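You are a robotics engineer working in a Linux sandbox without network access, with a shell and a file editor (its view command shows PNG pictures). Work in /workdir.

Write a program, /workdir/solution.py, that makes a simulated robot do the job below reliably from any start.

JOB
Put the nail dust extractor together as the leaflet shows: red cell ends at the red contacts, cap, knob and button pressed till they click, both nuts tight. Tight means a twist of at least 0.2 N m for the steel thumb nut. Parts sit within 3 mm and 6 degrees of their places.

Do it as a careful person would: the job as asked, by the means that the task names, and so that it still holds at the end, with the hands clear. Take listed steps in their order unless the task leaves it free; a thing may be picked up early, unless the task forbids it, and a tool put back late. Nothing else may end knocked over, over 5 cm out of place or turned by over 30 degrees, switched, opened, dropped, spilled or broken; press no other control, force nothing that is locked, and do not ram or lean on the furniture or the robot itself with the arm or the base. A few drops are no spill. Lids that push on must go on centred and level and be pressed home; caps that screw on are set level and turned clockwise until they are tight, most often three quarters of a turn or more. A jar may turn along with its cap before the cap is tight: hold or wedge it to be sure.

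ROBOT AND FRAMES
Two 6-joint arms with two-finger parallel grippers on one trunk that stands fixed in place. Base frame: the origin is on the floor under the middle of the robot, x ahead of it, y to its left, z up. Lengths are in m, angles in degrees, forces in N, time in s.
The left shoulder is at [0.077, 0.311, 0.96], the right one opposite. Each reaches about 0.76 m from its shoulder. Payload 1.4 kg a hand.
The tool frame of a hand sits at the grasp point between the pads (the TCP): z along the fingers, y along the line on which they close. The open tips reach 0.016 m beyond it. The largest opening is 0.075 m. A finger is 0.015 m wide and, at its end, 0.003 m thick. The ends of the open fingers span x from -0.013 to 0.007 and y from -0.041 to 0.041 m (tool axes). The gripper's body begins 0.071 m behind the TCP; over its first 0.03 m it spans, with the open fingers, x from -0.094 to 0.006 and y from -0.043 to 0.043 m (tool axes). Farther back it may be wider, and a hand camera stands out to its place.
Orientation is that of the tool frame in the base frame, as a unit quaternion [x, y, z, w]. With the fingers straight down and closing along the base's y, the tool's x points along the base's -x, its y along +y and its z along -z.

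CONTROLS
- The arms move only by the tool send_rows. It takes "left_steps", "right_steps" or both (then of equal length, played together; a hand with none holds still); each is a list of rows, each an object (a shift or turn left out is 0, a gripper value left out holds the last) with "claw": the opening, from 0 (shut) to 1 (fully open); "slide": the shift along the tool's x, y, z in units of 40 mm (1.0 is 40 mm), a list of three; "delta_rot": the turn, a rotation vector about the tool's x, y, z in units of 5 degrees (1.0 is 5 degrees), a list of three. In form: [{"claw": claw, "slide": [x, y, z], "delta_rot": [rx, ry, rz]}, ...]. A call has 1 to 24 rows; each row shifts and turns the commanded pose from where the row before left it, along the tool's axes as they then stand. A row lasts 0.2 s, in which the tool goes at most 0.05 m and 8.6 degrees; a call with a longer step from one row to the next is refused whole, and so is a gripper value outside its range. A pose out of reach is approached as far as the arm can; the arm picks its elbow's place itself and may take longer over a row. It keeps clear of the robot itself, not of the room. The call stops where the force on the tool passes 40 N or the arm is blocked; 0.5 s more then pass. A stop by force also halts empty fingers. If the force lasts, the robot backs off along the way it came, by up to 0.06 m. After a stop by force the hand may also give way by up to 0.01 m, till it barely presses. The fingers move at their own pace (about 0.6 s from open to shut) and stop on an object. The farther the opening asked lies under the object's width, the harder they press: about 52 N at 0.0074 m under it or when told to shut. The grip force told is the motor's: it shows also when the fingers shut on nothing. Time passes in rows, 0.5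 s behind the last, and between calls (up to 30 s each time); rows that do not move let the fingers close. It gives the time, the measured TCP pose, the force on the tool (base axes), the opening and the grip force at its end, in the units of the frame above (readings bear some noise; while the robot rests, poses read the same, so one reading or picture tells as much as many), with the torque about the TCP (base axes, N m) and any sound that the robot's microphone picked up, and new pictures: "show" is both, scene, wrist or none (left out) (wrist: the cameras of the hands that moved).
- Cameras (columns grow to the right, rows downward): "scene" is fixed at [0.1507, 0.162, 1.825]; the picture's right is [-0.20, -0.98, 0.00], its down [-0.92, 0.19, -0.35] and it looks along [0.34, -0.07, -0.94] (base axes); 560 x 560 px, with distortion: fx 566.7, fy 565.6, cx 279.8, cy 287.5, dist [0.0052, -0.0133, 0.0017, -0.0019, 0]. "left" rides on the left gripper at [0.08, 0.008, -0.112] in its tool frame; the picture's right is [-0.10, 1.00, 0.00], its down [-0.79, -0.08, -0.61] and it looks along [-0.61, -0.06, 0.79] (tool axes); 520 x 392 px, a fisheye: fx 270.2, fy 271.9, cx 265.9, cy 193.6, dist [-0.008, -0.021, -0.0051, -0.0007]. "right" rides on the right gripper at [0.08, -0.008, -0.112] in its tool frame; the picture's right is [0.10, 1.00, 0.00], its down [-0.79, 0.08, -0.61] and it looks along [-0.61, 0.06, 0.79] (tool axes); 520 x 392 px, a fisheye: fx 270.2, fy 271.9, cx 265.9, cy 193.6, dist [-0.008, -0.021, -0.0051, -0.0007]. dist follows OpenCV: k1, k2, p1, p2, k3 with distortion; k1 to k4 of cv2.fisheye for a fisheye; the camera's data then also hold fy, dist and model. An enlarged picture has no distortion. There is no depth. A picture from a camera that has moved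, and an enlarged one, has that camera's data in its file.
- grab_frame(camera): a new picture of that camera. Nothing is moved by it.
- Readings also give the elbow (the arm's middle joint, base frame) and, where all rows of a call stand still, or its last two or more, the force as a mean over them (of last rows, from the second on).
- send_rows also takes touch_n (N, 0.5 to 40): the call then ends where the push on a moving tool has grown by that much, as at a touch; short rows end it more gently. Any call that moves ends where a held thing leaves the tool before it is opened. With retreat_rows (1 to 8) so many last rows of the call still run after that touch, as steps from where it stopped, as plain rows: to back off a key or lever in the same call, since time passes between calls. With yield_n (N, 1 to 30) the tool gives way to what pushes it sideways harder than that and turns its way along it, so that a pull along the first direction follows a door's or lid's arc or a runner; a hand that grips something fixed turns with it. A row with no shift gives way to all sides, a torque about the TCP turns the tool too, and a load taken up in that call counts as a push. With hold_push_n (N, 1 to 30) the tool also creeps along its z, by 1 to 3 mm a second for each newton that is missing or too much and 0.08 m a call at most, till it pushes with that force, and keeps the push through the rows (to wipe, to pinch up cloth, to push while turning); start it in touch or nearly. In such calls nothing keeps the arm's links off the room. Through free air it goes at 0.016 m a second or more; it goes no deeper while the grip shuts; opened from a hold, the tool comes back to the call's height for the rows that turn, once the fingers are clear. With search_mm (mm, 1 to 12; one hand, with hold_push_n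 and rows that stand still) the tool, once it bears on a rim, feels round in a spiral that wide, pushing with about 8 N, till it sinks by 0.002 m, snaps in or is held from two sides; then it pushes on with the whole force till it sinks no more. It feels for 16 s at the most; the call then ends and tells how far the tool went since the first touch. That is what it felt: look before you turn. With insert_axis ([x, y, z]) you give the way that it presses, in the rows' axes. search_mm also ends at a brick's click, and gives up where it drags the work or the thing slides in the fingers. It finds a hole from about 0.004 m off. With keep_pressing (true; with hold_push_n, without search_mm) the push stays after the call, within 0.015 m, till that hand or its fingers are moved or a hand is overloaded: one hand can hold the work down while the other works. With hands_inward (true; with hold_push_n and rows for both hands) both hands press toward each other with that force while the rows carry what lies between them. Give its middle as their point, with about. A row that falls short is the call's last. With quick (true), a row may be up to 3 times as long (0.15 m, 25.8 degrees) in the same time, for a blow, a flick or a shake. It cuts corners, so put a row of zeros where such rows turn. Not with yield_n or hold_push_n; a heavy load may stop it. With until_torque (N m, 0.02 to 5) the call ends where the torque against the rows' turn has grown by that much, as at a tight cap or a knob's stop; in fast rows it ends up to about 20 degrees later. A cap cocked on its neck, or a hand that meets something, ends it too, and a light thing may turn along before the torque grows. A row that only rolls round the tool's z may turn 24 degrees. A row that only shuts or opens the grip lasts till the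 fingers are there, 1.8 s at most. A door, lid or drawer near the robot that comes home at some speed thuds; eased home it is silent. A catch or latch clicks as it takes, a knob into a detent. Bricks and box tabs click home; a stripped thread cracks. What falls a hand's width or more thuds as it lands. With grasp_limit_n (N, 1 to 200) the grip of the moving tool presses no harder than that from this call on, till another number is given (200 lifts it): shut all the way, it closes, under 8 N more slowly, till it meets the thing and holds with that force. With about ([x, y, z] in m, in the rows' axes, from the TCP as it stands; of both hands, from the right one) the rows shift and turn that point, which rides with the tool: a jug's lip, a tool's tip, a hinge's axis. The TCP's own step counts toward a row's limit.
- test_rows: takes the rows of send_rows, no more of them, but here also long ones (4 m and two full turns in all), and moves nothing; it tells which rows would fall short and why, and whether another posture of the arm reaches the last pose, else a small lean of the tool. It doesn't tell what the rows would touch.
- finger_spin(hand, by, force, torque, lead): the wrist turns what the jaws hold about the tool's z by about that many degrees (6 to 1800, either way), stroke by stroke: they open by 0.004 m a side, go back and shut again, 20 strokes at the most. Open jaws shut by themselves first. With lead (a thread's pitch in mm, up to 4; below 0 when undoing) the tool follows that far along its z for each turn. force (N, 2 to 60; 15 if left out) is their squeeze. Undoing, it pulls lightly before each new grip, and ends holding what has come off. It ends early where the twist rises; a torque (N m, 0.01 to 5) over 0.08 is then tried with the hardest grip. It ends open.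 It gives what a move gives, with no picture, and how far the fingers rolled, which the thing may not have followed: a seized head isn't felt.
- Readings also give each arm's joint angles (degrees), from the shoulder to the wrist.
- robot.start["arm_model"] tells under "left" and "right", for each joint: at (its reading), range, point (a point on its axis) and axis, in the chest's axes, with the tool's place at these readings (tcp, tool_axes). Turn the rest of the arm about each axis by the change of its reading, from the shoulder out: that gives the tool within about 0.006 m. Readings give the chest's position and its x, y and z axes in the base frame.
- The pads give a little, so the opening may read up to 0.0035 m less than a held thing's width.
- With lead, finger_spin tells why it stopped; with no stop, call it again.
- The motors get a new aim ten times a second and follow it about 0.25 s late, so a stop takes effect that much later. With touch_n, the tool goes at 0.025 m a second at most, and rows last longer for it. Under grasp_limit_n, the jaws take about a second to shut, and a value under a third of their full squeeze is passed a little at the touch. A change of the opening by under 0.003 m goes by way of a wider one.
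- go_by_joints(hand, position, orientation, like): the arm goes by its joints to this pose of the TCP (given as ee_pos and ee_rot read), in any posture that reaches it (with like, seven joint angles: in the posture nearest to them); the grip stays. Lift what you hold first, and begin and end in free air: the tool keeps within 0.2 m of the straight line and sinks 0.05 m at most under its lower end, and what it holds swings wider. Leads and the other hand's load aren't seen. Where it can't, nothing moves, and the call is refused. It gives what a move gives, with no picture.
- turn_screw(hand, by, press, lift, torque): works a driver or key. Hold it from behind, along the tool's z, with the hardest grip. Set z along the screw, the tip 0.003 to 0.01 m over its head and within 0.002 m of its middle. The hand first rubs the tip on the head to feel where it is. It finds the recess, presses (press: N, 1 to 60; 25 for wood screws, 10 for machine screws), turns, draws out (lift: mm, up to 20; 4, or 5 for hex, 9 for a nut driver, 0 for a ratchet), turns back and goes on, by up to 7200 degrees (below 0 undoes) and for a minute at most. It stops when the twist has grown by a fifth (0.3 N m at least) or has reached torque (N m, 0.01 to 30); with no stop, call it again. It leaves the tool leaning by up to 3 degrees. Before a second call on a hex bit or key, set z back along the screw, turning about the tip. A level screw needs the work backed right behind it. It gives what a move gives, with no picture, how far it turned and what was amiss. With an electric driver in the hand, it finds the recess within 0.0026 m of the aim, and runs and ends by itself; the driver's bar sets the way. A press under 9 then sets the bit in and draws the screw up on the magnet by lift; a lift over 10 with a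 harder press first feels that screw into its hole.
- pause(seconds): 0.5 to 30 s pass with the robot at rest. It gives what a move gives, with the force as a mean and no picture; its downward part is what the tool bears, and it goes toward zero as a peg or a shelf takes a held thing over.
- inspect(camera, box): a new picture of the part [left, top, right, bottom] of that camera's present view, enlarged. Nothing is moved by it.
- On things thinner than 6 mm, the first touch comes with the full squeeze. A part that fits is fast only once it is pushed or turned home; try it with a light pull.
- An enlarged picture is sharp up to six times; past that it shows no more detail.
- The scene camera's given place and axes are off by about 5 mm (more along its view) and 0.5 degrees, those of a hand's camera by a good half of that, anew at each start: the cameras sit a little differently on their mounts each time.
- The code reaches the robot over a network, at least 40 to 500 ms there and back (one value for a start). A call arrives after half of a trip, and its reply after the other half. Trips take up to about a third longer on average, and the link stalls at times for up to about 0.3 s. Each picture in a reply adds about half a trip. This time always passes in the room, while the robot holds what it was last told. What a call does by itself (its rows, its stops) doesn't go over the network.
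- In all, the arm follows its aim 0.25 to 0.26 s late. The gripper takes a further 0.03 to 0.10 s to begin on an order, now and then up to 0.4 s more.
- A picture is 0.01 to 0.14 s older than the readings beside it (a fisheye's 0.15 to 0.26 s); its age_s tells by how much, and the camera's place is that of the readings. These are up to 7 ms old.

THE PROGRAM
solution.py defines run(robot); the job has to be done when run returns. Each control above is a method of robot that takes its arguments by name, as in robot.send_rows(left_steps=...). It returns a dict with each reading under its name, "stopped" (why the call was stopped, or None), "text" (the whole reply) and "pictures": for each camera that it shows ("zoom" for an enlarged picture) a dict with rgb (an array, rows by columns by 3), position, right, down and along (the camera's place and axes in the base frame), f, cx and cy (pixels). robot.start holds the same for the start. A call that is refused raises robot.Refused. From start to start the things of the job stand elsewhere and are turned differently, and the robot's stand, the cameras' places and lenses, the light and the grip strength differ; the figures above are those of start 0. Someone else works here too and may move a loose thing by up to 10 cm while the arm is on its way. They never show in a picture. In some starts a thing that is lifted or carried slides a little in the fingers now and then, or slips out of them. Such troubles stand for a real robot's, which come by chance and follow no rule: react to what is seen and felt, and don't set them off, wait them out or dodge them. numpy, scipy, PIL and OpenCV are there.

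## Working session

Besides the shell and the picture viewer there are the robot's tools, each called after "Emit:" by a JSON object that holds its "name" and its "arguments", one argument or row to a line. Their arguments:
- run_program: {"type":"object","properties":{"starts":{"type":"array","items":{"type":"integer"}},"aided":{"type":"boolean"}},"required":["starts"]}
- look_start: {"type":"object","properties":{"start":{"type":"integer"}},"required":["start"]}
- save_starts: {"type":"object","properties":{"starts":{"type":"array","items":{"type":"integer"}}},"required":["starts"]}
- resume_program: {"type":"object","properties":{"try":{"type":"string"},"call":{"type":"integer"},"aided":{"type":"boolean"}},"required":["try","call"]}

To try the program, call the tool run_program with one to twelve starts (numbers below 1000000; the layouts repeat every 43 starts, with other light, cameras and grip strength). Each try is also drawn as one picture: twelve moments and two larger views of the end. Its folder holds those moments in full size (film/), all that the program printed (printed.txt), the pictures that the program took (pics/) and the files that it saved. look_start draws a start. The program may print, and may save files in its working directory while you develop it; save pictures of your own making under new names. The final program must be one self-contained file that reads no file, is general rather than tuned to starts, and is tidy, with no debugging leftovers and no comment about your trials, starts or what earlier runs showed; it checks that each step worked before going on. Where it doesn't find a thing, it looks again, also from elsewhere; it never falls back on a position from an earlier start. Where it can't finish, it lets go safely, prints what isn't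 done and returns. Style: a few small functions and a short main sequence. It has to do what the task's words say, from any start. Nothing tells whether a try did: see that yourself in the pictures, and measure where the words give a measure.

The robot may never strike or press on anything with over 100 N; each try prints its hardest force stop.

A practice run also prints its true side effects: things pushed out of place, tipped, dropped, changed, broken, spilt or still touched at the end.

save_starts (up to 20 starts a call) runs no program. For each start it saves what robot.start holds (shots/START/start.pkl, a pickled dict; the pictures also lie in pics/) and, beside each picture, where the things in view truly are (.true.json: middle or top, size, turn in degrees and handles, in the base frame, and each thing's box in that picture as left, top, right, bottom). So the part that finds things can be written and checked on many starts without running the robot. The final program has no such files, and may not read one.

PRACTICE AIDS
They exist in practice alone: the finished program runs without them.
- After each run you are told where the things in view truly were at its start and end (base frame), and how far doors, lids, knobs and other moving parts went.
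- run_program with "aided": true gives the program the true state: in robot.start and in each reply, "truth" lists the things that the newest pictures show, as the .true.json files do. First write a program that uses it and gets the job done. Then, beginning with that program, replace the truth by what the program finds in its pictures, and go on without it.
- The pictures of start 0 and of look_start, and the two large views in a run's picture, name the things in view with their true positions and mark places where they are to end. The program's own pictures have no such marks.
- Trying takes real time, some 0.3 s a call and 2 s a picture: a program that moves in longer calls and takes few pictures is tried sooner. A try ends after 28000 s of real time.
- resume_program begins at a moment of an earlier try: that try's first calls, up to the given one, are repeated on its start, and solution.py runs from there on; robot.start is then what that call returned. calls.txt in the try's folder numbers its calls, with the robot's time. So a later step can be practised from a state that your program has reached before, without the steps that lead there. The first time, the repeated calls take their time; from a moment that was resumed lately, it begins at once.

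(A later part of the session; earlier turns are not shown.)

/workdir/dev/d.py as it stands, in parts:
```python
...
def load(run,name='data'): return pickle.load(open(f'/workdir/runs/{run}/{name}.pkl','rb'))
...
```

```bash
cd /workdir; cat src/e_bench.py src/f_plan.py
```

```text
# ---------------------------------------------------------------- the bench

FLIP = spot(90, yaw=180)  # the fan box looks the same when the housing is turned about it
PARKS = [(0.27, 0.36, 0.99), (0.2, 0.52, 1.0), (0.3, 0.2, 1.0)]


class Bench:
    """The arms, and what is known of the things in front of them."""

    def __init__(self, robot):
        self.robot, self.calibration = robot, Calibration()
        self.arms = {side: Arm(robot, side, self.calibration) for side in SIGN}
        self.loose, self.placed, self.shape, self.mat, self.surveys = [], [], HOUSING, np.eye(4), 0

    @property
    def housing(self):
        return self.calibration.housing

    def level(self, points):
        """The height of the mat or of the table under each point."""
        return MAT_TOP - MAT_THICKNESS * np.any(np.abs(apply(inv(self.mat), points)[:, :2]) > MAT_HALF, axis=1)

    def height(self, points):
        return (points[:, 2] - self.level(points)).min()

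    @property
    def assembly(self):
        return self.shape, self.housing

    def obstacles(self, but=None):
        return ([self.assembly] + [(shape, self.mat) for shape in SURROUNDINGS]
                + [(part.kind.shape, part.pose) for part in self.loose if part is not but])

    def add(self, step, T):
        """Notes that a part now sits in the housing."""
        self.placed.append(step)
        self.shape = Shape(self.shape.solids + set_at(step.kind.shape, T))
        self.shape.tag = ('solids', self.shape.solids)  # dbg

    def headroom(self, arm, goal):
        """The height at which the hand clears all that lies on its way to a goal."""
        return TRAVEL_HEIGHT if norm((goal - arm.pose)[:2, 3]) > 0.03 else 0

    def make_room(self, worker):
        """Parks all but one arm."""
        for arm in self.arms.values():
            if arm is not worker and norm((arm.pose - park_pose(arm))[:3, 3]) > 0.04:
                arm.travel(park_pose(arm))


def park_pose(arm, place=PARKS[0]):
    return hand_pose(np.array(place) * [1, SIGN[arm.side], 1], 15 * SIGN[arm.side])


def spot_housing(bench):
    """Finds the housing roughly in the scene camera, moving the arms if they hide it."""
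    middle, fits = np.array([0.46, 0.02, MAT_TOP]), []
    for place in PARKS:
        for arm in bench.arms.values():
            arm.jump(park_pose(arm, place if arm.side == "left" else PARKS[0]))
        size = bench.robot.start["pictures"]["scene"]["rgb"].shape
        picture = bench.robot.inspect(camera="scene", box=[0, 0, size[1], size[0]])["pictures"]["zoom"]
        view = View(picture, camera_pose(picture))
        found = search(HOUSING, [frame(middle) @ spot(yaw=yaw) for yaw in range(0, 360, 5)],
                       Chart(view, raised(frame(middle), 0.04), 0.42, 3 * MM))
        fits += [fit(HOUSING, T, [view], spread([20, 20, 10], [0.7, 0.7, 5]), (3, 2, 1.2)) for _, T in found[:4]]
        best = max(fits, key=lambda f: f.support)
        fits.append(fit(HOUSING, best.pose @ FLIP, [view], spread([20, 20, 10], [0.7, 0.7, 5]), (3, 2, 1.2)))
        best = max(fits, key=lambda f: f.support)
        note("scene", best.support, best.pose[:3, 3] * 1e3, yaw_of(best.pose) / DEG); keep("scene", view, [(HOUSING, best.pose)])  # dbg
        if best.support > 0.43:
            break
    bench.calibration.housing = frame((*best.pose[:2, 3], MAT_TOP), rot(z=yaw_of(best.pose)))
    bench.calibration.loosen(15, 1.5)
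    return view, best.pose


def spot_mat(view, housing):
    """Finds the green mat under the housing."""
    middle, grid = frame(housing[:3, 3]), np.array(list(product(range(-140, 141, 10), range(-380, 381, 10), [0]))) * MM
    found = search(MAT, [middle @ spot(yaw=yaw) for yaw in range(-2, 3)], Chart(view, middle, 0.56, 4 * MM), 8)
    _, T = max(found, key=lambda pair: pair[0] + np.mean(view.tones(apply(pair[1], grid)) @ [-1, 1, 0] > 0.12))
    seen = fit(MAT, T, [view], spread([10, 10, 0.5], [0.3, 0.3, 1]), (3, 2, 1.2))
    note("mat", seen.support, seen.pose[:3, 3] * 1e3, yaw_of(seen.pose) / DEG); keep("mat", view, [(MAT, seen.pose)])  # dbg
    return seen.pose


def viewpoint(arm, centre, distance, yaw=0, tilt=-15):
    """A pose from which the camera sees a place past the fingertips, as steeply as the arm allows."""
    way = centre - BASE[arm.side]
    for lean, nearer, share in product(range(tilt, 50, 5), (0, 0.04), (1, 0.5, 0)):
        T = hand_pose(centre, share * np.arctan2(way[1], way[0]) / DEG + yaw, lean)
        T = T @ frame((distance - nearer) * np.array([np.sin(18 * DEG), 0, -np.cos(18 * DEG)]) - arm.mount[:3, 3])
        if arm.joints(T)[1] > 6 * DEG and T[0, 3] > 0.24 and (T @ arm.mount)[0, 3] > 0.16 and T[2, 3] > 0.89:
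            return T
    return None


def sight_housing(bench, arm, view):
    """Fits the housing in a picture and learns from it; gives its pose as this hand finds it here, or None."""
    before, calibration = arm.pose, bench.calibration
    _, cov = calibration.expect(arm.side, arm.q)
    if np.sqrt(np.trace(cov[:3, :3])) > 4 * MM:
        seen, flipped = (refit(bench.shape, T, view, apply(T, np.array([0, 0, 0.03])), 0.16, 0.08, cov, range(-9, 10, 3))
                         for T in (bench.housing, bench.housing @ FLIP))
        if flipped.support > max(seen.support, 0.4):
            calibration.housing, seen = bench.housing @ FLIP, flipped
    else:
        seen = fit(bench.shape, bench.housing, [view], cov, (10, 5, 2.5, 1.2))
    note("housing", arm.side, seen.support, offset(seen.pose, bench.housing) * U, "sd", np.sqrt(np.diag(cov)) * U); keep("housing", view, [(bench.shape, seen.pose)], prior=bench.housing, cov=cov, q=arm.q, side=arm.side)  # dbg
    if seen.support < 0.4:
        return None
    calibration.update(arm.side, arm.q, seen)
    return arm.pose @ inv(before) @ seen.pose


def calibrate_mount(arm):
    """Finds where the camera truly sits on the hand, from the outline of the open fingers."""
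    tips = np.array([0, 0, 0.005])
    view = arm.look(apply(arm.pose, tips), 0.056)
    view.pose, view.eye, view.blockers = arm.mount, arm.mount[:3, 3], []
    seen = refit(OPEN_FINGERS, np.eye(4), view, tips, 0.06, 0.012, spread(3, 0.1))
    note("mount", arm.side, seen.support, offset(seen.pose, np.eye(4)) * U); keep("fingers", view, [(OPEN_FINGERS, seen.pose)])  # dbg
    return seen


def calibrate(bench, arm):
    """Shows the hand's camera its own fingers and the housing from several postures."""
    arm.set_grip(WIDEST)
    fits = []
    for x, y in ((0.3, 0.3), (0.4, 0.4), (0.36, 0.2), (0.42, 0.3)):
        arm.travel(hand_pose((x, y * SIGN[arm.side], 0.95), 0, 10))
        fits.append(calibrate_mount(arm))
        if fits[-1].support > 0.62:
            break
    arm.mount = inv(max(fits, key=lambda f: f.support).pose) @ arm.mount
    arm.set_grip(0)
    middle, sightings = bench.housing[:3, 3] + [0, 0, 0.03], 0
    for distance, yaw, tilt in ((0.33, 0, -10), (0.3, -50, 10), (0.25, 0, 25), (0.28, 50, -5), (0.33, 20, 15), (0.26, -20, 0)):
        T = viewpoint(arm, middle, distance, yaw, tilt)
        if T is not None and sightings < 4:
            arm.travel(T)
            sightings += sight_housing(bench, arm, arm.look(middle, 0.16)) is not None
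    if sightings < 3:
        raise Trouble(f"the {arm.side} camera does not find the housing")


def survey(bench, arm, tiles):
    """Pictures of the table on this arm's side of the housing, each with the place that it shows."""
    views = []
    bench.make_room(arm)
    arm.set_grip(0)
    for x, y in tiles:
        centre = np.array([bench.mat[0, 3] + x, bench.housing[1, 3] + y * SIGN[arm.side], MAT_TOP - 2 * MM])
        while (T := viewpoint(arm, centre, 0.37)) is None and centre[0] < 0.32:
            centre[0] += 0.02
        if T is None: note("no viewpoint", centre)  # dbg
        if T is not None:
            arm.travel(T)
            views.append((arm.look(centre, 0.17), centre))
            views[-1][0].blockers.append(bench.assembly)
            keep("survey", views[-1][0], centre=centre, housing=bench.housing)  # dbg
    if not bench.surveys:
        arm.white = np.median([np.log(np.percentile(view.smooth, 90, axis=(0, 1))) for view, _ in views], axis=0)
    for view, _ in views:
        view.white = arm.white
    return views


TILES = [[(-0.14, 0), (-0.12, 0.2), (0.1, 0.2), (0.1, 0.43), (-0.12, 0.43)],
         [(-0.12, 0.1), (0.13, 0.08), (0, 0.16), (0.14, 0.32), (0, 0.35), (0, 0.52), (-0.15, 0.32)]]


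def take_stock(bench):
    """Finds the parts that are still loose, from other viewpoints each time."""
    views = [view for arm in bench.arms.values() for view in survey(bench, arm, TILES[bench.surveys % 2])]
    bench.loose = []
    bench.surveys += 1
    for kind in KINDS:
        count = sum(step.kind is kind and step not in bench.placed for step in STEPS)
        found = [guess for view, centre in views for guess in guesses(kind, view, centre, 0.19)] if count else []
        bench.loose += best_parts(kind, found, bench.obstacles(), count, 4 + 4 * count)
    note("stock", [(p.kind.name, (p.place * 1e3).round().tolist(), round(p.score, 2)) for p in bench.loose])  # dbg


def set_up(bench):
    view, housing = spot_housing(bench)
    mat = spot_mat(view, housing)
    for arm in bench.arms.values():
        bench.make_room(arm)
        calibrate(bench, arm)
    shift = (bench.housing - housing) @ spot(45)
    bench.mat = frame((*(mat + shift)[:2, 3], MAT_TOP), rot(z=yaw_of(mat)))
# ---------------------------------------------------------------- planning a grasp

PAD = np.array([[x, 0, z] for z in range(17) for x in range(-7 - (16 - z) // 2, 7)]) * MM


@lru_cache(None)
def hold_pose(kind, grip, tilt):
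    """The tool's pose in the part's frame, with the pads' share that bears on the part centred on it."""
    (yaw, shift, _), (low, high) = grip, np.array(kind.band) * MM
    T = hand_pose((0, 0, 0), 0, tilt)
    pad = apply(T, PAD)
    bearing = pad[pad[:, 2] < pad[:, 2].min() + high - low]
    return spot(yaw=yaw) @ frame((shift * MM - bearing[:, 0].mean(), 0, low - pad[:, 2].min())) @ T


def strain(arm, poses):
    """How awkward each pose and the way down to it are for the arm; infinite if out of reach."""
    total = 0
    for height, margin in (0, 4 * DEG), (0.02, 2 * DEG):
        q, spare = arm.joints(raised(poses, height))
        elbow, wrist, lean, roll = np.abs(q.T[2:]) / DEG
        awkward = np.maximum([55 - elbow, wrist - 72], 0) / 12
        total += np.where(spare > margin, np.sum(awkward ** 2, 0) + (lean / 45) ** 2 + (roll / 110) ** 2, np.inf) / 2
    return total


def crowding(bench, arm, T):
    """Grows as the hand comes near the robot's body; infinite if it meets that, or its camera the table."""
    gap = min(body_gap(forward(arm.side, arm.joints(raised(T, height))[0])) for height in (0, 0.03, 0.06))
    return 3 * max(1 - gap / 0.04, 0) if gap > 10 * MM and bench.height(apply(T, CAMERA.points)) > 6 * MM else np.inf


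def clearance(T, opening, obstacles):
    """How near the hand at T comes to any of the obstacles, in mm."""
    hand, gaps = gripper_shape(round(opening)), [1.0]
    for shape, pose in obstacles:
        if norm(pose[:2, 3] - T[:2, 3]) < shape.radius + 0.2:
            gaps += [shape.gap(apply(inv(pose) @ T, hand.points)), hand.gap(apply(inv(T) @ pose, shape.points)),
                     shape.gap(apply(inv(pose) @ T, CAMERA.points)) - 5 * MM]
    return min(gaps) / MM


class Holds:
    """The ways in which the hands can hold a part that is at some pose."""

    def __init__(self, bench, part, pose, seated=False):
        self.bench, self.part, self.kind, self.pose, self.seated = bench, part, part.kind, pose, seated
        self.obstacles = bench.obstacles(part)
        self.room = ((16, 3), (10, 2), (5, 0.5)) if seated else ((24, 5), (16, 4), (10, 3), (7, 2))
        self.ways, self.known = {}, {}
        for way in product(bench.arms.values(), self.kind.grips, range(-30, 50, 5)):
            poses = pose @ self.kind.turns @ hold_pose(self.kind, *way[1:])
            costs = strain(way[0], poses)
            self.ways[way] = [(costs[i], poses[i]) for i in np.argsort(costs) if costs[i] < np.inf]

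    @cached_property
    def least(self):
        """The cost of the handiest way."""
        cost = np.inf
        for way in sorted(self.ways, key=self.floor):
            cost = min(cost, self.best(way)[0]) if self.floor(way) + 0.5 < cost else cost
        return cost

    def floor(self, way):
        return self.ways[way][0][0] if self.ways[way] else np.inf

    def options(self, way):
        """For a way to hold it: the costs, tool poses and openings with which the hand fits in."""
        arm, (_, _, width), _ = way
        for cost, T in self.ways[way]:
            cost += crowding(self.bench, arm, T)
            if cost == np.inf:
                continue
            hidden = HOUSING.hides(*(apply(inv(self.bench.housing), p) for p in ((T @ arm.mount)[:3, 3], self.pose[None, :3, 3])), -8 * MM)
            for rank, (extra, gap) in enumerate(self.room):
                opening = min(width + extra, WIDEST)
                if (self.bench.height(apply(T, gripper_shape(round(opening)).points)) > -0.5 * MM
                        and clearance(T, opening, self.obstacles) > gap):
                    yield cost + 0.3 * rank ** 2 + 3 * hidden[0], T, opening
                    break

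    def best(self, way):
        if way not in self.known:
            self.known[way] = min(islice(self.options(way), 3), key=lambda option: option[0], default=(np.inf, None, None))
        return self.known[way]


@dataclass
class Plan:
    cost: float
    arm: Arm = None
    part: Part = None
    width: float = 0
    hold: np.ndarray = None  # the tool's pose on the part
    pick: np.ndarray = None  # the tool's pose in the room, and its opening there
    opening: float = 0
    put: np.ndarray = None
    release: float = 0
    action: str = "rest"
    end: np.ndarray = None  # where a shove should leave the part


def plan_move(source, goal):
    """The handiest way to hold a part both where it is and where it is to go."""
    def fixed(way):
        return ((way[2] - 5) / 22) ** 2 + 0.3 * source.kind.grips.index(way[1])

    plan = Plan(np.inf)
    for way in sorted(source.ways, key=lambda w: fixed(w) + source.floor(w) + goal.floor(w)):
        if fixed(way) + source.floor(way) + goal.floor(way) >= plan.cost:
            break
        if goal.best(way)[0] < np.inf:
            (a, *pick), (b, *put) = source.best(way), goal.best(way)
            if fixed(way) + a + b < plan.cost:
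                plan = Plan(fixed(way) + a + b, way[0], source.part, way[1][2], hold_pose(source.kind, *way[1:]), *pick, *put,
                            "seat" if goal.seated else "rest")
    return plan


def room_round(bench, part, T):
    """How far a part at T keeps from the other things and from the table's edge."""
    kind = part.kind
    gaps = [apply(T, kind.shape.points)[:, 0].min() - (bench.mat[0, 3] - 0.21)]
    for shape, pose in bench.obstacles(part):
        if norm(pose[:2, 3] - T[:2, 3]) < shape.radius + kind.shape.radius + 0.03:
            inside = Part(kind, T).overlaps(shape, pose) or Part(kind, pose).overlaps(kind.shape, T)
            gaps.append(-1 if inside else min(shape.gap(apply(inv(pose) @ T, kind.shape.points[::4])),
                                              kind.shape.gap(apply(inv(T) @ pose, shape.points[::2]))))
    return min(gaps)


def free_spots(bench, part):
    """Level poses on the table with room for a part, from the middle of the arms' reach outward."""
    kind, taken = part.kind, np.empty((0, 3))
    places = sorted(product(range(240, 600, 20), range(-440, 441, 20)), key=lambda p: np.hypot(p[0] - 380, abs(p[1]) * 0.5 - 60))
    for (x, y), yaw in product(places, range(0, 360 // kind.symmetry, 30)):
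        if np.any(norm((taken - [x, y, yaw]) / [50, 50, 1], axis=1) < 1):
            continue
        T = spot(x, y, MAT_TOP / MM, yaw)
        middle, whole = (bench.level(apply(T, drum(r, 0, 1, n=8)[0])) for r in (25, kind.shape.radius / MM + 12))
        T[2, 3] = middle.min()
        if middle.min() == whole.max() and room_round(bench, part, T) > 12 * MM:
            taken = np.vstack([taken, [x, y, yaw]])
            yield T


def plan_rest(source, goal):
    """A move to a place on the table from which the part can be taken to its goal."""
    best = Plan(np.inf)
    for count, T in enumerate(free_spots(source.bench, source.part) if source.least + goal.least < np.inf else []):
        middle = Holds(source.bench, source.part, T)
        plan = plan_move(source, middle)
        if plan.cost < best.cost:
            plan.cost += 1.5 * plan_move(middle, goal).cost + 2
            best = min(best, plan, key=lambda p: p.cost)
        if best.cost < count / 4 + 5 or count > 250:
            break
    return best


def shoved(part, point, way, distance):
    """The poses through which a part slides when a point of it is pushed along the table."""
    poses, local, drag = [part.pose], apply(inv(part.pose), point), (0.6 * part.kind.shape.radius) ** 2
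    for _ in range(5):
        lever = (apply(poses[-1], local) - poses[-1][:3, 3]) * [1, 1, 0]
        shift = (drag * way + lever * (lever @ way)) / (drag + lever @ lever) * distance / 5
        poses.append(moved(poses[-1], np.r_[shift, np.cross(lever, shift) / drag]))
    return poses


def shove_hand(bench, part, point, way, distance):
    """The handiest plan to push a point of a part with the shut fingers."""
    options, hand, obstacles = [], gripper_shape(0), bench.obstacles(part)
    floor = bench.level(point + np.outer([-0.02, 0, distance], way)).max() + 3 * MM
    for arm, yaw, lean in product(bench.arms.values(), range(0, 360, 30), range(-30, 46, 10)):
        R = rot(*unit(np.cross(point - BASE[arm.side], [0, 0, 1])) * lean * DEG) @ hand_pose(point, yaw)[:3, :3]
        T = frame(np.r_[point[:2], floor - (hand.points @ R[2]).min()], R)
        T[:2, 3] -= R[:2, 2] * 14 * MM
        options.append((strain(arm, np.array([frame(way * s) @ T for s in (-0.02, distance)])).sum() + (lean / 25) ** 2, arm, T))
    for cost, arm, T in sorted(options, key=lambda option: option[0])[:40]:
        starts = (frame(-way * back * MM) @ T for back in (10, 14, 19, 25))
        start = next((S for S in starts if clearance(S, 0, [(part.kind.shape, part.pose)]) > 3.5), None)
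        if cost < np.inf and start is not None:
            end = frame(way * distance) @ T
            cost += crowding(bench, arm, start) + crowding(bench, arm, end)
            if cost < np.inf and all(clearance(S, 0, obstacles) > 3 for S in (start, (start + end) / 2, end)):
                return Plan(cost, arm, part, 0, inv(part.pose) @ start, start, 0, end, 0, "shove")
    return Plan(np.inf)


def plan_shove(bench, part):
    """A push that brings a part to where it can be taken, or at least nearer the middle of an arm's reach."""
    hull, options = part.kind.shape.hull[:, 0] * MM, []
    room = min(room_round(bench, part, part.pose) - MM, 5 * MM)
    for heading, share in product(np.arange(12) * 30 * DEG, (0, 0.6, -0.6) if part.kind.shape.radius > 0.02 else (0,)):
        R = rot(z=heading)
        line = np.linspace([-0.13, 0, 0], [0, 0, 0], 131) + [0, share * (hull @ R[:2, 1]).max(), 0]
        entry = next(p for p in line @ R.T if p @ R[:, 0] > -MM or cv2.pointPolygonTest(part.kind.shape.hull, p[:2] / MM, False) >= 0)
        point, way = apply(part.pose, entry), unit(part.pose[:3, :3] @ R[:, 0] * [1, 1, 0])
        path = shoved(part, point, way, 0.05)
        steps = [bench.level(apply(T, np.c_[hull, hull[:, 0] * 0])).max() for T in path]
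        if max(steps) == steps[0] and all(room_round(bench, part, T) > room for T in path[1:]):
            remote = min(abs(norm((path[-1][:3, 3] - base)[:2]) - 0.38) for base in BASE.values())
            options.append((min(Holds(bench, part, path[-1]).least, 6) + 30 * remote, point, way, path[-1]))
    best = Plan(np.inf)
    for cost, point, way, end in sorted(options, key=lambda option: option[0]):
        if cost < best.cost:
            plan = shove_hand(bench, part, point, way, 0.05)
            plan.cost, plan.end = cost + plan.cost / 3, end
            best = min(best, plan, key=lambda p: p.cost)
    return best
```

```bash
cd /workdir; cat src/g_move.py src/h_fit.py src/z_main.py; cat dev/sm.sh dev/L.sh; cat dev/q1.py dev/q3.py
```

```text
# ---------------------------------------------------------------- taking parts and putting them down

def levelled(T):
    """A part that seems to lie about level does."""
    return T if tilt_of(T) > 4 * DEG else frame(T[:3, 3], rot(z=yaw_of(T)))


def nearest_turn(kind, T, like):
    """Of the poses in which a part looks the same as at T, the one most like another."""
    if kind.symmetry == ROUND:
        return T @ frame(R=rot(z=yaw_of(inv(T) @ like)))
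    return min(T @ kind.turns, key=lambda P: norm(offset(P, like)[3:]))


def refine(arm, kind, starts, cov, blockers, tag):
    """Fits a part in a close picture, from each of some poses until the fit is good."""
    view, best = arm.look(apply(starts[0], np.array([0, 0, kind.shape.height / 2])), kind.shape.radius + 0.012), None
    view.blockers += blockers
    pixels = view.f / norm(starts[0][:3, 3] - view.eye) * MM
    for T in starts:
        seen = fit(kind.shape, T, [view], cov, (2.5 * pixels, 1.2 * pixels, max(0.5 * pixels, 1.6), 1.5))
        best = seen if best is None or seen.support > best.support else best
        if best.support > 0.55:
            break
    note(tag, kind.name, best.support, offset(best.pose, starts[0]) * U, "sd", np.sqrt(np.diag(best.cov)) * U); keep(tag + " " + kind.name, view, [(kind.shape, best.pose)], prior=starts[0], cov=cov, tool=arm.pose)  # dbg
    return Fit(nearest_turn(kind, best.pose, starts[0]), best.support, best.cov)


def relocate(bench, arm, part, reach):
    """Looks for a part within reach of where it was; False if it isn't there."""
    kind, centre = part.kind, np.r_[part.place[:2], max(part.place[2], MAT_TOP) - 2 * MM]
    view = arm.look(centre + [0, 0, kind.shape.height / 2], kind.shape.radius + reach)
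    view.blockers.append(bench.assembly)
    taken = [(p.kind.shape, p.pose) for p in bench.loose if p is not part]
    found = best_parts(kind, [(1.0, part.pose, view)] + guesses(kind, view, centre, reach + 0.01), taken, 1, 4)
    keep("relocate " + kind.name, view, [(kind.shape, p.pose) for p in found])  # dbg
    if found:
        note("relocated", kind.name, found[0].score, offset(nearest_turn(kind, found[0].pose, part.pose), part.pose) * U, "z", found[0].place[2] * 1e3, "tilt", tilt_of(found[0].pose) / DEG)  # dbg
        part.pose = nearest_turn(kind, levelled(found[0].pose), part.pose)
    return bool(found)


def look_round(bench, arm, part):
    """Looks for a part that is not where it was from farther off, and forgets it if it isn't seen."""
    T = viewpoint(arm, part.place, 0.33)
    if T is not None:
        arm.set_grip(0)
        arm.travel(T)
    if not relocate(bench, arm, part, 0.13):
        bench.loose.remove(part)


def close_in(bench, plan):
    """Brings the open hand over the part; False if that doesn't lie as the plan had it."""
    arm, part, kind = plan.arm, plan.part, plan.part.kind
    planned = part.pose = plan.pick @ inv(plan.hold)

    def as_planned():
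        change = offset(part.pose, planned)
        return norm(change[:3]) < 10 * MM and norm(change[3:]) < 7 * DEG

    arm.set_grip(WIDEST)
    arm.travel(raised(plan.pick, 0.1), bench.headroom(arm, plan.pick))
    found = relocate(bench, arm, part, 0.025)
    if found and as_planned():
        arm.go(raised(part.pose @ plan.hold, max(kind.shape.height, 0.02) + 0.012))
        seen = refine(arm, kind, [part.pose], spread(2.5, 3), [bench.assembly], "above")
        found = seen.support > 0.4
        part.pose = levelled(seen.pose) if found else part.pose
    if not found:
        look_round(bench, arm, part)
    return found and as_planned()


def hover(arm, goal, gap):
    """The pose from which the shoulder alone lowers the tool by about that gap to the goal."""
    q = arm.leaning(goal)
    return arm.pose_at(q - np.eye(6)[1] * arm.swing(gap, q))


def settle(arm, goal, point):
    """Lowers the hand from just over a goal till a point of it is in its place."""
    for _ in range(3):
        angle = arm.mend(goal, point, 1.1 * MM)
        if angle < 0.1 * DEG:
            break
        arm.sink(angle)
    note("settled", offset(arm.pose, goal) * U)  # dbg


def shove(plan):
    arm, start = plan.arm, plan.part.pose @ plan.hold
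    arm.set_grip(0)
    arm.go(hover(arm, start, 5 * MM), 0.008)
    settle(arm, start, np.array([0, 0, 0.014]))
    plan.part.pose = plan.end
    arm.go(start @ inv(plan.pick) @ plan.put, 0.005)
    arm.go(frame(unit((plan.pick - plan.put)[:3, 3]) * 0.008 + [0, 0, 0.03]) @ arm.pose, 0.008)


def grasp(bench, plan):
    arm, part, kind = plan.arm, plan.part, plan.part.kind
    middle = np.array([0, 0, np.mean(kind.band) * MM])
    arm.set_grip(plan.opening)
    arm.go(hover(arm, part.pose @ plan.hold, 5 * MM), 0.008)
    seen = refine(arm, kind, [part.pose], spread([2, 2, 1.5], [2, 2, 2]), [bench.assembly], "between")
    if seen.support < 0.35:
        raise Trouble(f"the {kind.name} is not between the fingers")
    part.pose = levelled(seen.pose)
    settle(arm, part.pose @ plan.hold, apply(inv(plan.hold), middle))
    held = inv(arm.pose) @ part.pose
    arm.set_grip(0)
    note("closed", arm.opening, plan.width)  # dbg
    if abs(arm.opening + 1.2 - plan.width) > 3:
        raise Trouble(f"the fingers have missed the {kind.name}")
    held[1, 3] -= apply(held, middle)[1]
    arm.held = held
    bench.loose.remove(part)


def study_hold(bench, arm, kind):
    """Finds how the part sits in the fingers, where it may have slid or swung."""
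    T, axis = arm.pose @ arm.held, arm.pose[:3, 1]
    starts = [moved(T, np.r_[0, 0, -slide * MM, axis * swing * DEG]) for slide, swing in product((0, 5), (0, 10, -10))]
    seen = refine(arm, kind, starts, spread(2, 3), [], "held")
    if seen.support < 0.35:
        raise Trouble(f"the {kind.name} is not seen in the fingers")
    arm.held = inv(arm.pose) @ seen.pose


def let_go(arm, opening):
    """Opens the fingers and lifts them clear."""
    arm.set_grip(opening)
    arm.held = None
    arm.go(raised(arm.pose, 0.05), 0.008)
    arm.jump(forward(arm.side, arm.q))


def put_down(bench, plan, place, opening):
    """Sets the part in the hand on the table."""
    arm, part = plan.arm, plan.part
    arm.travel(raised(place, 0.02) @ inv(arm.held), bench.headroom(arm, place))
    study_hold(bench, arm, part.kind)
    arm.go(hover(arm, place @ inv(arm.held), 5 * MM), 0.008)
    for _ in range(3):
        height = arm.pose[2, 3]
        arm.sink(arm.swing(max((arm.pose @ arm.held)[2, 3] - place[2, 3], 0) + 3 * MM))
        if height - arm.pose[2, 3] < 1.5 * MM:
            break
    part.pose = levelled(arm.pose @ arm.held)
    note("put down", offset(part.pose, place) * U)  # dbg
    bench.loose.append(part)
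    let_go(arm, opening)
# ---------------------------------------------------------------- fitting parts

PECKS = [(0, 0), (0, 0), (1.3, 0), (-1.3, 0), (0, 1.3), (0, -1.3), (2.6, 0), (-2.6, 0)]  # mm along and across the sight


def wide_view(bench, arm, blocker):
    view = arm.look(apply(bench.housing, np.array([0, 0, 0.04])), 0.13)
    view.blockers.append(blocker)
    return view


def study_housing(bench, arm, blocker):
    """The housing's pose as this hand finds it here, even if it has been moved."""
    view = wide_view(bench, arm, blocker)
    housing = sight_housing(bench, arm, view)
    if housing is None:
        bench.calibration.loosen(40, 8)
        housing = sight_housing(bench, arm, view)
    if housing is None:
        raise Trouble("the housing is not seen")
    return housing


def study_seat(bench, arm, step, housing):
    """Finds the seat in a picture of the whole housing and a close one."""
    wide = wide_view(bench, arm, (step.kind.shape, arm.pose @ arm.held))
    close = arm.look(raised(housing @ step.seat, step.entry * MM / 2)[:3, 3], step.kind.shape.radius + 0.025)
    close.blockers = wide.blockers
    seen = fit(bench.shape, housing, [wide, close], spread(2, 0.3), (7, 3.5, 2, 1.3))
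    note("seat", seen.support, offset(seen.pose @ step.seat, housing @ step.seat) * U); keep("seat wide", wide, [(bench.shape, seen.pose)]); first = seen.pose  # dbg
    if step.guide:
        seen = fit(step.guide, seen.pose, [close], spread([0.7, 0.7, 0.05], [0.02, 0.02, 0.3]), (5, 2.5, 1.5))
        note("guide", seen.support, offset(seen.pose @ step.seat, first @ step.seat) * U)  # dbg
    keep("seat", close, [(step.guide or bench.shape, seen.pose), (step.kind.shape, arm.pose @ arm.held)])  # dbg
    return nearest_turn(step.kind, seen.pose @ step.seat, arm.pose @ arm.held)


def line_up(bench, arm, step, housing, peck):
    """Brings the part to just over its seat; gives that and the shoulder's turn down to the entry."""
    seat = nearest_turn(step.kind, housing @ step.seat, arm.pose @ arm.held)
    sight = unit((seat - arm.pose @ arm.mount)[:3, 3] * [1, 1, 0])
    shift = frame((peck[0] * sight + peck[1] * np.cross([0, 0, 1], sight) + [0, 0, step.entry]) * MM)
    arm.go(hover(arm, shift @ seat @ inv(arm.held), 7 * MM), 0.008)
    for _ in range(3):
        seat, before = study_seat(bench, arm, step, housing), arm.q
        angle = arm.mend(shift @ seat @ inv(arm.held), arm.held[:3, 3], 0.5 * MM)
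        if arm.q is before:
            break
    return seat, angle


def lower(arm, step, seat, angle):
    """Lowers the part by that turn of the shoulder and on into its seat; False if it doesn't go in."""
    def height():
        note("   at", offset(arm.pose @ arm.held, seat) * U)  # dbg
        return offset(arm.pose @ arm.held, seat)[2] / MM

    point = arm.held[:3, 3]
    arm.sink(angle + arm.swing(3.5 * MM))
    if height() > step.entry - 2.5:
        arm.push(point, 6)
    if height() > step.entry - 2.5:
        return False
    arm.play(arm.lead(arm.line(arm.pose, seat @ inv(arm.held), 0.004)))
    arm.rest()
    clicks = arm.clicks
    for force in (10, 18, 28) if step.clicks else (6, 11):
        arm.push(point, force)
        if arm.clicks > 0 if step.clicks else height() < 2.5:
            height()  # dbg
            return True
    return False


def insert(bench, plan, step):
    """Takes the part in the hand to its seat, trying round about it till it goes in."""
    arm, kind, seat = plan.arm, step.kind, plan.put @ inv(plan.hold)
    arm.travel(raised(seat, (step.entry - step.drop + 25) * MM) @ inv(arm.held), bench.headroom(arm, seat))
    arm.clicks = 0
    for peck in PECKS:
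        study_hold(bench, arm, kind)
        housing = study_housing(bench, arm, (kind.shape, arm.pose @ arm.held))
        seat, angle = line_up(bench, arm, step, housing, peck)
        if step.drop:
            return arm.sink(angle - arm.swing((step.drop - step.entry) * MM))
        if kind is NUT:
            checkpoint(bench, step, plan=plan, seat=seat, angle=angle); raise SystemExit  # dbg
        if lower(arm, step, seat, angle):
            return
        keep("missed", arm.look(apply(arm.pose, arm.held[:3, 3]), kind.shape.radius + 0.02), [(kind.shape, arm.pose @ arm.held), (bench.shape, housing)])  # dbg
        arm.go(raised(arm.pose, (seat - arm.pose @ arm.held)[2, 3] + (step.entry + 18) * MM), 0.006)
    raise Trouble(f"the {kind.name} does not go in")


def check_seat(bench, plan, step, left):
    """Looks at a part that was left at a pose. If it doesn't sit in its seat, it counts as loose again."""
    arm, kind = plan.arm, step.kind
    arm.set_grip(WIDEST)
    housing = study_housing(bench, arm, (kind.shape, left))
    seat = nearest_turn(kind, housing @ step.seat, left)
    starts = [seat @ spot(yaw=yaw) for yaw in ((0, 13, 26, 39) if kind is FAN else (0,))] + [raised(seat, 6 * MM)]
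    seen = refine(arm, kind, starts, spread([1.5, 1.5, 3], [3, 3, 5]), [(bench.shape, housing)], "placed")
    if seen.support > 0.45 and (norm(offset(seen.pose, seat)[:3]) > 4 * MM or tilt_of(seen.pose) > 6 * DEG):
        plan.part.pose = seen.pose
        bench.loose.append(plan.part)
    else:
        turned = seen.pose if kind is FAN else seat
        bench.add(step, step.seat @ frame(R=rot(z=yaw_of(inv(housing @ step.seat) @ turned))))
# ---------------------------------------------------------------- the job

def next_move(bench, step):
    """The handiest move that takes a part to the step's seat, or to where it can be taken there from."""
    if not any(part.kind is step.kind for part in bench.loose):
        take_stock(bench)
    parts = [part for part in bench.loose if part.kind is step.kind]
    if not parts:
        raise Trouble(f"no {step.kind.name} is found")
    goal = Holds(bench, parts[0], raised(bench.housing @ step.seat, step.drop * MM), seated=True)
    sources = [Holds(bench, part, part.pose) for part in parts]
    plan = min((plan_move(source, goal) for source in sources), key=lambda p: p.cost)
    if plan.cost > 7:
        plan = min([plan] + [plan_rest(source, goal) for source in sources], key=lambda p: p.cost)
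    if plan.cost > 16:
        plan = min([plan] + [plan_shove(bench, part) for part in parts], key=lambda p: p.cost)
    if plan.cost == np.inf:
        raise Trouble(f"the {step.kind.name} cannot be taken")
    note("plan", step.kind.name, plan.arm.side, plan.action, "cost", plan.cost, "tilt", 180 - tilt_of(plan.hold) / DEG, plan.width, plan.opening, plan.release, (plan.arm.joints(plan.pick)[0] / DEG).round(), (plan.arm.joints(plan.put)[0] / DEG).round())  # dbg
    return plan


def carry_out(bench, plan, step):
    arm = plan.arm
    bench.make_room(arm)
    if not close_in(bench, plan):
        return
    if plan.action == "shove":
        return shove(plan)
    grasp(bench, plan)
    if plan.action == "rest":
        return put_down(bench, plan, plan.put @ inv(plan.hold), plan.release)
    insert(bench, plan, step)
    left = arm.pose @ arm.held
    let_go(arm, plan.release)
    check_seat(bench, plan, step, left)


def recover(bench, plan):
    """After a mishap the part goes back to where it lay, if it is still in the hand."""
    arm = plan.arm
    arm.send([{}] * 2)
    if arm.held is not None and abs(arm.opening - plan.width) < 5:
        put_down(bench, plan, plan.part.pose, plan.opening)
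    else:
        let_go(arm, max(plan.opening, arm.opening))


def do_step(bench, step):
    note("=====", step.kind.name); checkpoint(bench, step)  # dbg
    for _ in range(12):
        plan = next_move(bench, step)
        try:
            carry_out(bench, plan, step)
        except Trouble as trouble:
            note("TROUBLE", trouble)  # dbg
            recover(bench, plan)
        if step in bench.placed:
            return
    raise Trouble(f"the {step.kind.name} could not be fitted")


def run(robot):
    LOG["robot"] = robot  # dbg
    try:  # dbg
        bench = resumed(robot)  # dbg
        if bench is None:  # dbg
            bench = Bench(robot)
            set_up(bench)
        for step in STEPS:
            if step not in bench.placed:
                try: do_step(bench, step)  # dbg
                except Trouble as t: note("GIVEN UP", t); bench.placed[step] = step.seat  # dbg
    except SystemExit: pass  # dbg
    except Exception: import traceback; note(traceback.format_exc()[-1500:]); print("EXC")  # dbg
#!/bin/bash
# sm.sh run [from-regex] [n]: summary of a run
grep -E "=====|TROUBLE|GIVEN|plan |stock|STOP|Error|nudge|DONE" /workdir/runs/$1/log.txt | sed -n "/${2:-.}/,\$p" | sed -E 's/^([0-9]+)\|[0-9]+ +/\1 /; s/ +/ /g; s/\[ /[/g; s/\.0,/,/g; s/\. / /g' | cut -c1-${W:-110} | head -${3:-60}
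L () 
{ 
    grep -E "^[0-9]+\|" runs/$1/log.txt | awk -F'|' -v a=$2 -v b=$3 '$1>=a && $1<=b' | grep -vE "kept|follow|stock|mend|checkpoint|${4:-zzz}" | sed -E 's/^([0-9]+)\|[0-9]+ +/\1 /; s/ +/ /g; s/\[ /[/g; s/ sd \[.*//' | cut -c1-${W:-110}
}
from tr import *
from lay import layout
from types import SimpleNamespace as NS
def fake(s,seed=0):
    st=pickle.load(open(f'/workdir/shots/{s}/start.pkl','rb')); b=Bench(NS(start=st)); h,P=layout(s)
    b.calibration.housing=spot(h['centre'][0]*1e3,h['centre'][1]*1e3,746,h['yaw']+90)
    pic=st['pictures']['scene']; v=View(pic,camera_pose(pic)); b.mat=spot_mat(v,b.housing); b.mat[:3,:3]=rot(z=yaw_of(b.mat)); b.mat[2,3]=MAT_TOP
    rng=np.random.default_rng(s*100+seed)
    for side in SIGN: b.calibration.errors[side][:6]=rng.normal(0,1.8*DEG,6)
    for t in P:
        if t['name'] in NAMES:
            k=NAMES[t['name']]; c=np.array(t['centre'])*1e3
            T=spot(c[0],c[1],c[2]-t['size'][2]*500,t['yaw']+(0 if k is CELL else 90))
            lv=b.level(apply(T,k.shape.points*[.9,.9,0])); T[2,3]=lv.max()
            b.loose.append(Part(k,T))
    return b
if __name__=='__main__':
  for s in map(int,sys.argv[1:]):
    b=fake(s); out=[]; t0=time.process_time()
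    for step in STEPS:
        if not any(p.kind is step.kind for p in b.loose): b.loose.append(Part(step.kind,next(free_spots(b,Part(step.kind,np.eye(4))))))
        tag=''; t1=time.process_time()
        for k in range(6):
            try: pl=next_move(b,step)
            except Trouble: tag+=' FAIL'; b.loose.remove([p for p in b.loose if p.kind is step.kind][0]); break
            tag+=' %s%.0f%s%d'%(pl.action[:2],pl.cost,pl.arm.side[0],round(180-tilt_of(pl.pick)/DEG))
            if pl.action=='seat': b.loose.remove(pl.part); break
            pl.part.pose=pl.end if pl.action=='shove' else pl.put@inv(pl.hold)
        if k or pl.cost>4 or 'FAIL' in tag: out.append('%s:%s(%.0fs)'%(step.kind.name[:3],tag,time.process_time()-t1))
        b.add(step,step.seat)
    print(s,'%.0fs'%(time.process_time()-t0),' | '.join(out),flush=True)
from q1 import *
def upto(s,kind):
    b=fake(s)
    for step in STEPS:
        if step.kind is kind: return b,step
        b.loose.remove([p for p in b.loose if p.kind is step.kind][0]); b.add(step,step.seat)
if __name__=='__main__':
    b,st=upto(17,CELL); print(b.housing[:3,3],yaw_of(b.housing)/DEG)
    for st in STEPS[3:8]:
        p=[p for p in b.loose if p.kind is st.kind][0]; G=Holds(b,p,b.housing@st.seat,True)
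        print(st.kind.name,(b.housing@st.seat)[:2,3],G.least,[(w[0].side[0],w[1][0],w[2],round(G.floor(w),1)) for w in sorted(G.ways,key=G.floor) if G.floor(w)<99][:8])
    b,st=upto(2,CELL)
    for p in b.loose:
        if p.kind is CELL: G=Holds(b,p,p.pose); print(p.place,yaw_of(p.pose)/DEG,G.least, b.mat[:2,3])
```

```bash
cd /workdir; cat sub.py build.py; cat dev/at.py; ls runs | tail -5; python - <<'E'
import json
t=json.load(open('shots/9/pics/000_scene.true.json')) if __import__('os').path.exists('shots/9/pics/000_scene.true.json') else None
print(str(t)[:1500])
E
ls shots/9 shots/9/pics; ls runs/014_start9; cat runs/014_start9/printed.txt | tail -20; cat src/cb_find.py
```

```text
def sub(p,a,b):
    p='/workdir/src/'+p; s=open(p).read(); assert s.count(a)>=1,(p,a); open(p,'w').write(s.replace(a,b))
import glob,sys,re
final=sys.argv[1:]==['final']
text='\n\n\n'.join(open(f).read().strip('\n') for f in sorted(glob.glob('/workdir/src/*.py')) if not(final and 'dbg' in f))+'\n'
if final: text=re.sub(r'\n{4,}','\n\n\n',''.join(l for l in text.splitlines(True) if not l.rstrip().endswith('# dbg')))
open('/workdir/solution.py','w').write(text); compile(text,'s','exec'); print(text.count('\n'),'lines')
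from d import *
import re
# at.py cols size run:callfrom-callto[:regex] ...
ims=[]
for a in sys.argv[3:]:
    run,rng,*pat=a.split(':'); lo,hi=map(int,(rng.split('-')*2)[:2])
    for l in open(f'/workdir/runs/{run}/log.txt'):
        m=re.match(r'(\d+)\|\d+ +kept (\S+)',l)
        if m and lo<=int(m[1])<=hi and re.search(pat[0] if pat else '.',m[2]):
            k=kept(f'/workdir/runs/{run}/{m[2]}'); ims.append(draw(k['view'],k['items'],1,run[9:]+' #'+m[1]+' '+m[2][10:]))
print(len(ims)); mont(ims[:24],int(sys.argv[1]),'/tmp/m.png',int(sys.argv[2]) or None)
012_start16
013_start7
014_start13
014_start19
014_start9
{'time_s': 0.0, 'things': [{'name': 'extractor housing', 'centre': [0.413, -0.03, 0.798], 'size': [0.168, 0.23, 0.104], 'yaw': -90.0, 'tilt': 0, 'foot_top_z': [0.746, 0.85], 'box': [184, 196, 334, 308]}, {'name': 'fan motor', 'centre': [0.387, 0.449, 0.763], 'size': [0.038, 0.038, 0.046], 'yaw': 22.0, 'tilt': 0, 'foot_top_z': [0.74, 0.786], 'box': [130, 442, 162, 474]}, {'name': 'fan wheel', 'centre': [0.318, 0.301, 0.755], 'size': [0.1, 0.102, 0.018], 'yaw': -90.0, 'tilt': 0, 'foot_top_z': [0.746, 0.764], 'box': [201, 374, 267, 425]}, {'name': 'battery cell', 'centre': [0.35, -0.245, 0.753], 'size': [0.05, 0.014, 0.014], 'yaw': -90.0, 'tilt': 0, 'foot_top_z': [0.746, 0.76], 'box': [323, 203, 337, 221]}, {'name': 'battery cell', 'centre': [0.301, -0.28, 0.753], 'size': [0.05, 0.014, 0.014], 'yaw': -158.0, 'tilt': 0, 'foot_top_z': [0.746, 0.76], 'box': [346, 205, 369, 211]}, {'name': 'wrist rest', 'centre': [0.306, -0.499, 0.761], 'size': [0.096, 0.056, 0.042], 'yaw': 7.0, 'tilt': 0, 'foot_top_z': [0.74, 0.782]}, {'name': 'filter frame', 'centre': [0.476, 0.183, 0.756], 'size': [0.168, 0.14, 0.02], 'yaw': -90.0, 'tilt': 0, 'foot_top_z': [0.746, 0.765], 'box': [118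, 286, 237, 373]}, {'name': 'pleated filter', 'centre': [0.503, 0.362, 0.754], 'size': [0.054, 0.119, 0.016], 'yaw': -42.0, 'tilt': 5, 'foot_top_z': [0.74, 0.768], 'box': [66, 365, 152, 424]}, {'name': 'pleated filter', 'centre': [0.51, -0.403, 0.754], 'size': [0.054, 0.119, 0.016], 'yaw': 174.0, 'tilt': 0, 'foot_top_
shots/9:
pics
start.pkl

shots/9/pics:
000_left.json
000_left.png
000_left.true.json
000_right.json
000_right.png
000_right.true.json
000_scene.json
000_scene.png
000_scene.true.json
calls.txt
ck
film
film.png
log.txt
pics
printed.txt
solution.py
trace.pkl
views
# ---------------------------------------------------------------- finding parts

@dataclass(eq=False)
class Part:
    kind: Kind
    pose: np.ndarray
    score: float = 0.0

    @property
    def place(self):
        return self.pose[:3, 3]

    def overlaps(self, shape, T):
        """Whether its middle lies within the outline of another thing."""
        x, y, _ = apply(inv(T), self.place)
        return cv2.pointPolygonTest(shape.hull, (x / MM, y / MM), True) > -5


def paint_penalty(kind, T, view):
    """Grows with how far the colours in the picture differ from the part's."""
    points, colours = apply(T, np.array([p for p, _ in kind.paint]) * MM), np.array([c for _, c in kind.paint])
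    shown = view.covers(points) & ~view.blocked(points)
    tint = colours[:, :3] - colours[:, :3].mean(1, keepdims=True)
    error = view.tones(points) - view.white - colours[:, :3]
    light, paler = error.mean(1, keepdims=True), np.sum(error * unit(tint), 1, keepdims=True)
    deviations = np.c_[light / colours[:, 3:], paler / (0.06 + 0.25 * norm(tint, axis=1, keepdims=True)),
                       (error - light - paler * unit(tint)) / 0.07]
    return 0.12 * max(np.minimum(norm(deviations, axis=1), 5)[shown].mean() - 1.4, 0) if shown.any() else 0.1


def guesses(kind, view, centre, reach):
    """Rough (score, pose, view) triples for a part of this kind within reach of a place on the table."""
    size, (points, ways), found = kind.shape.radius, kind.plan, []
    chart = Chart(view, frame(centre + [0, 0, kind.face * MM]), reach + size, max(reach / 170, size / 25, 0.7 * MM))
    steps = 1 if kind.symmetry == ROUND else int(2 * np.pi * size / chart.cell / kind.symmetry / 3) + 1
    for yaw in np.arange(steps) * 2 * np.pi / kind.symmetry / steps:
        R = rot(z=yaw)
        for score, shift in chart.matches(apply(chart.plane, points @ R.T), ways @ R.T, 10 // steps + 2):
            found.append((score - paint_penalty(kind, frame(centre + shift, R), view), frame(centre + shift, R), view))
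    return found


def examine(kind, T, view):
    """Fits a part from a rough pose, and scores it by its edges, its colours and how much of it shows."""
    pixels = view.f / norm(T[:3, 3] - view.eye) * MM
    seen = max((fit(kind.shape, T @ spot(slide), [view], spread([5, 5, 4], [5, 5, 6]),
                    (3 * pixels, 1.5 * pixels, max(0.7 * pixels, 1.4), 1.4)) for slide in kind.slides), key=lambda f: f.support)
    points = apply(seen.pose, kind.shape.points[::len(kind.shape.points) // 60 + 1])
    shown = np.mean(view.covers(points) & ~view.blocked(points))
    return Part(kind, seen.pose, seen.support - paint_penalty(kind, seen.pose, view) - 0.6 * max(0.7 - shown, 0))


def best_parts(kind, found, taken, count, tries=4):
    """The likeliest parts among rough guesses, apart from each other and from the (shape, pose) pairs taken."""
    tried, parts, chosen = [], [], []
    for _, T, view in sorted(found, key=lambda guess: -guess[0]):
        fresh = all(other is not view or norm(T[:3, 3] - place) > 0.5 * kind.shape.radius for place, other in tried)
        if len(tried) < tries and fresh and not any(Part(kind, T).overlaps(*thing) for thing in taken):
            tried.append((T[:3, 3], view))
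            parts.append(examine(kind, T, view))
    for part in sorted(parts, key=lambda p: -p.score):
        if len(chosen) < count and part.score > 0.42 and not any(part.overlaps(kind.shape, p.pose) for p in chosen):
            chosen.append(part)
    return chosen
```

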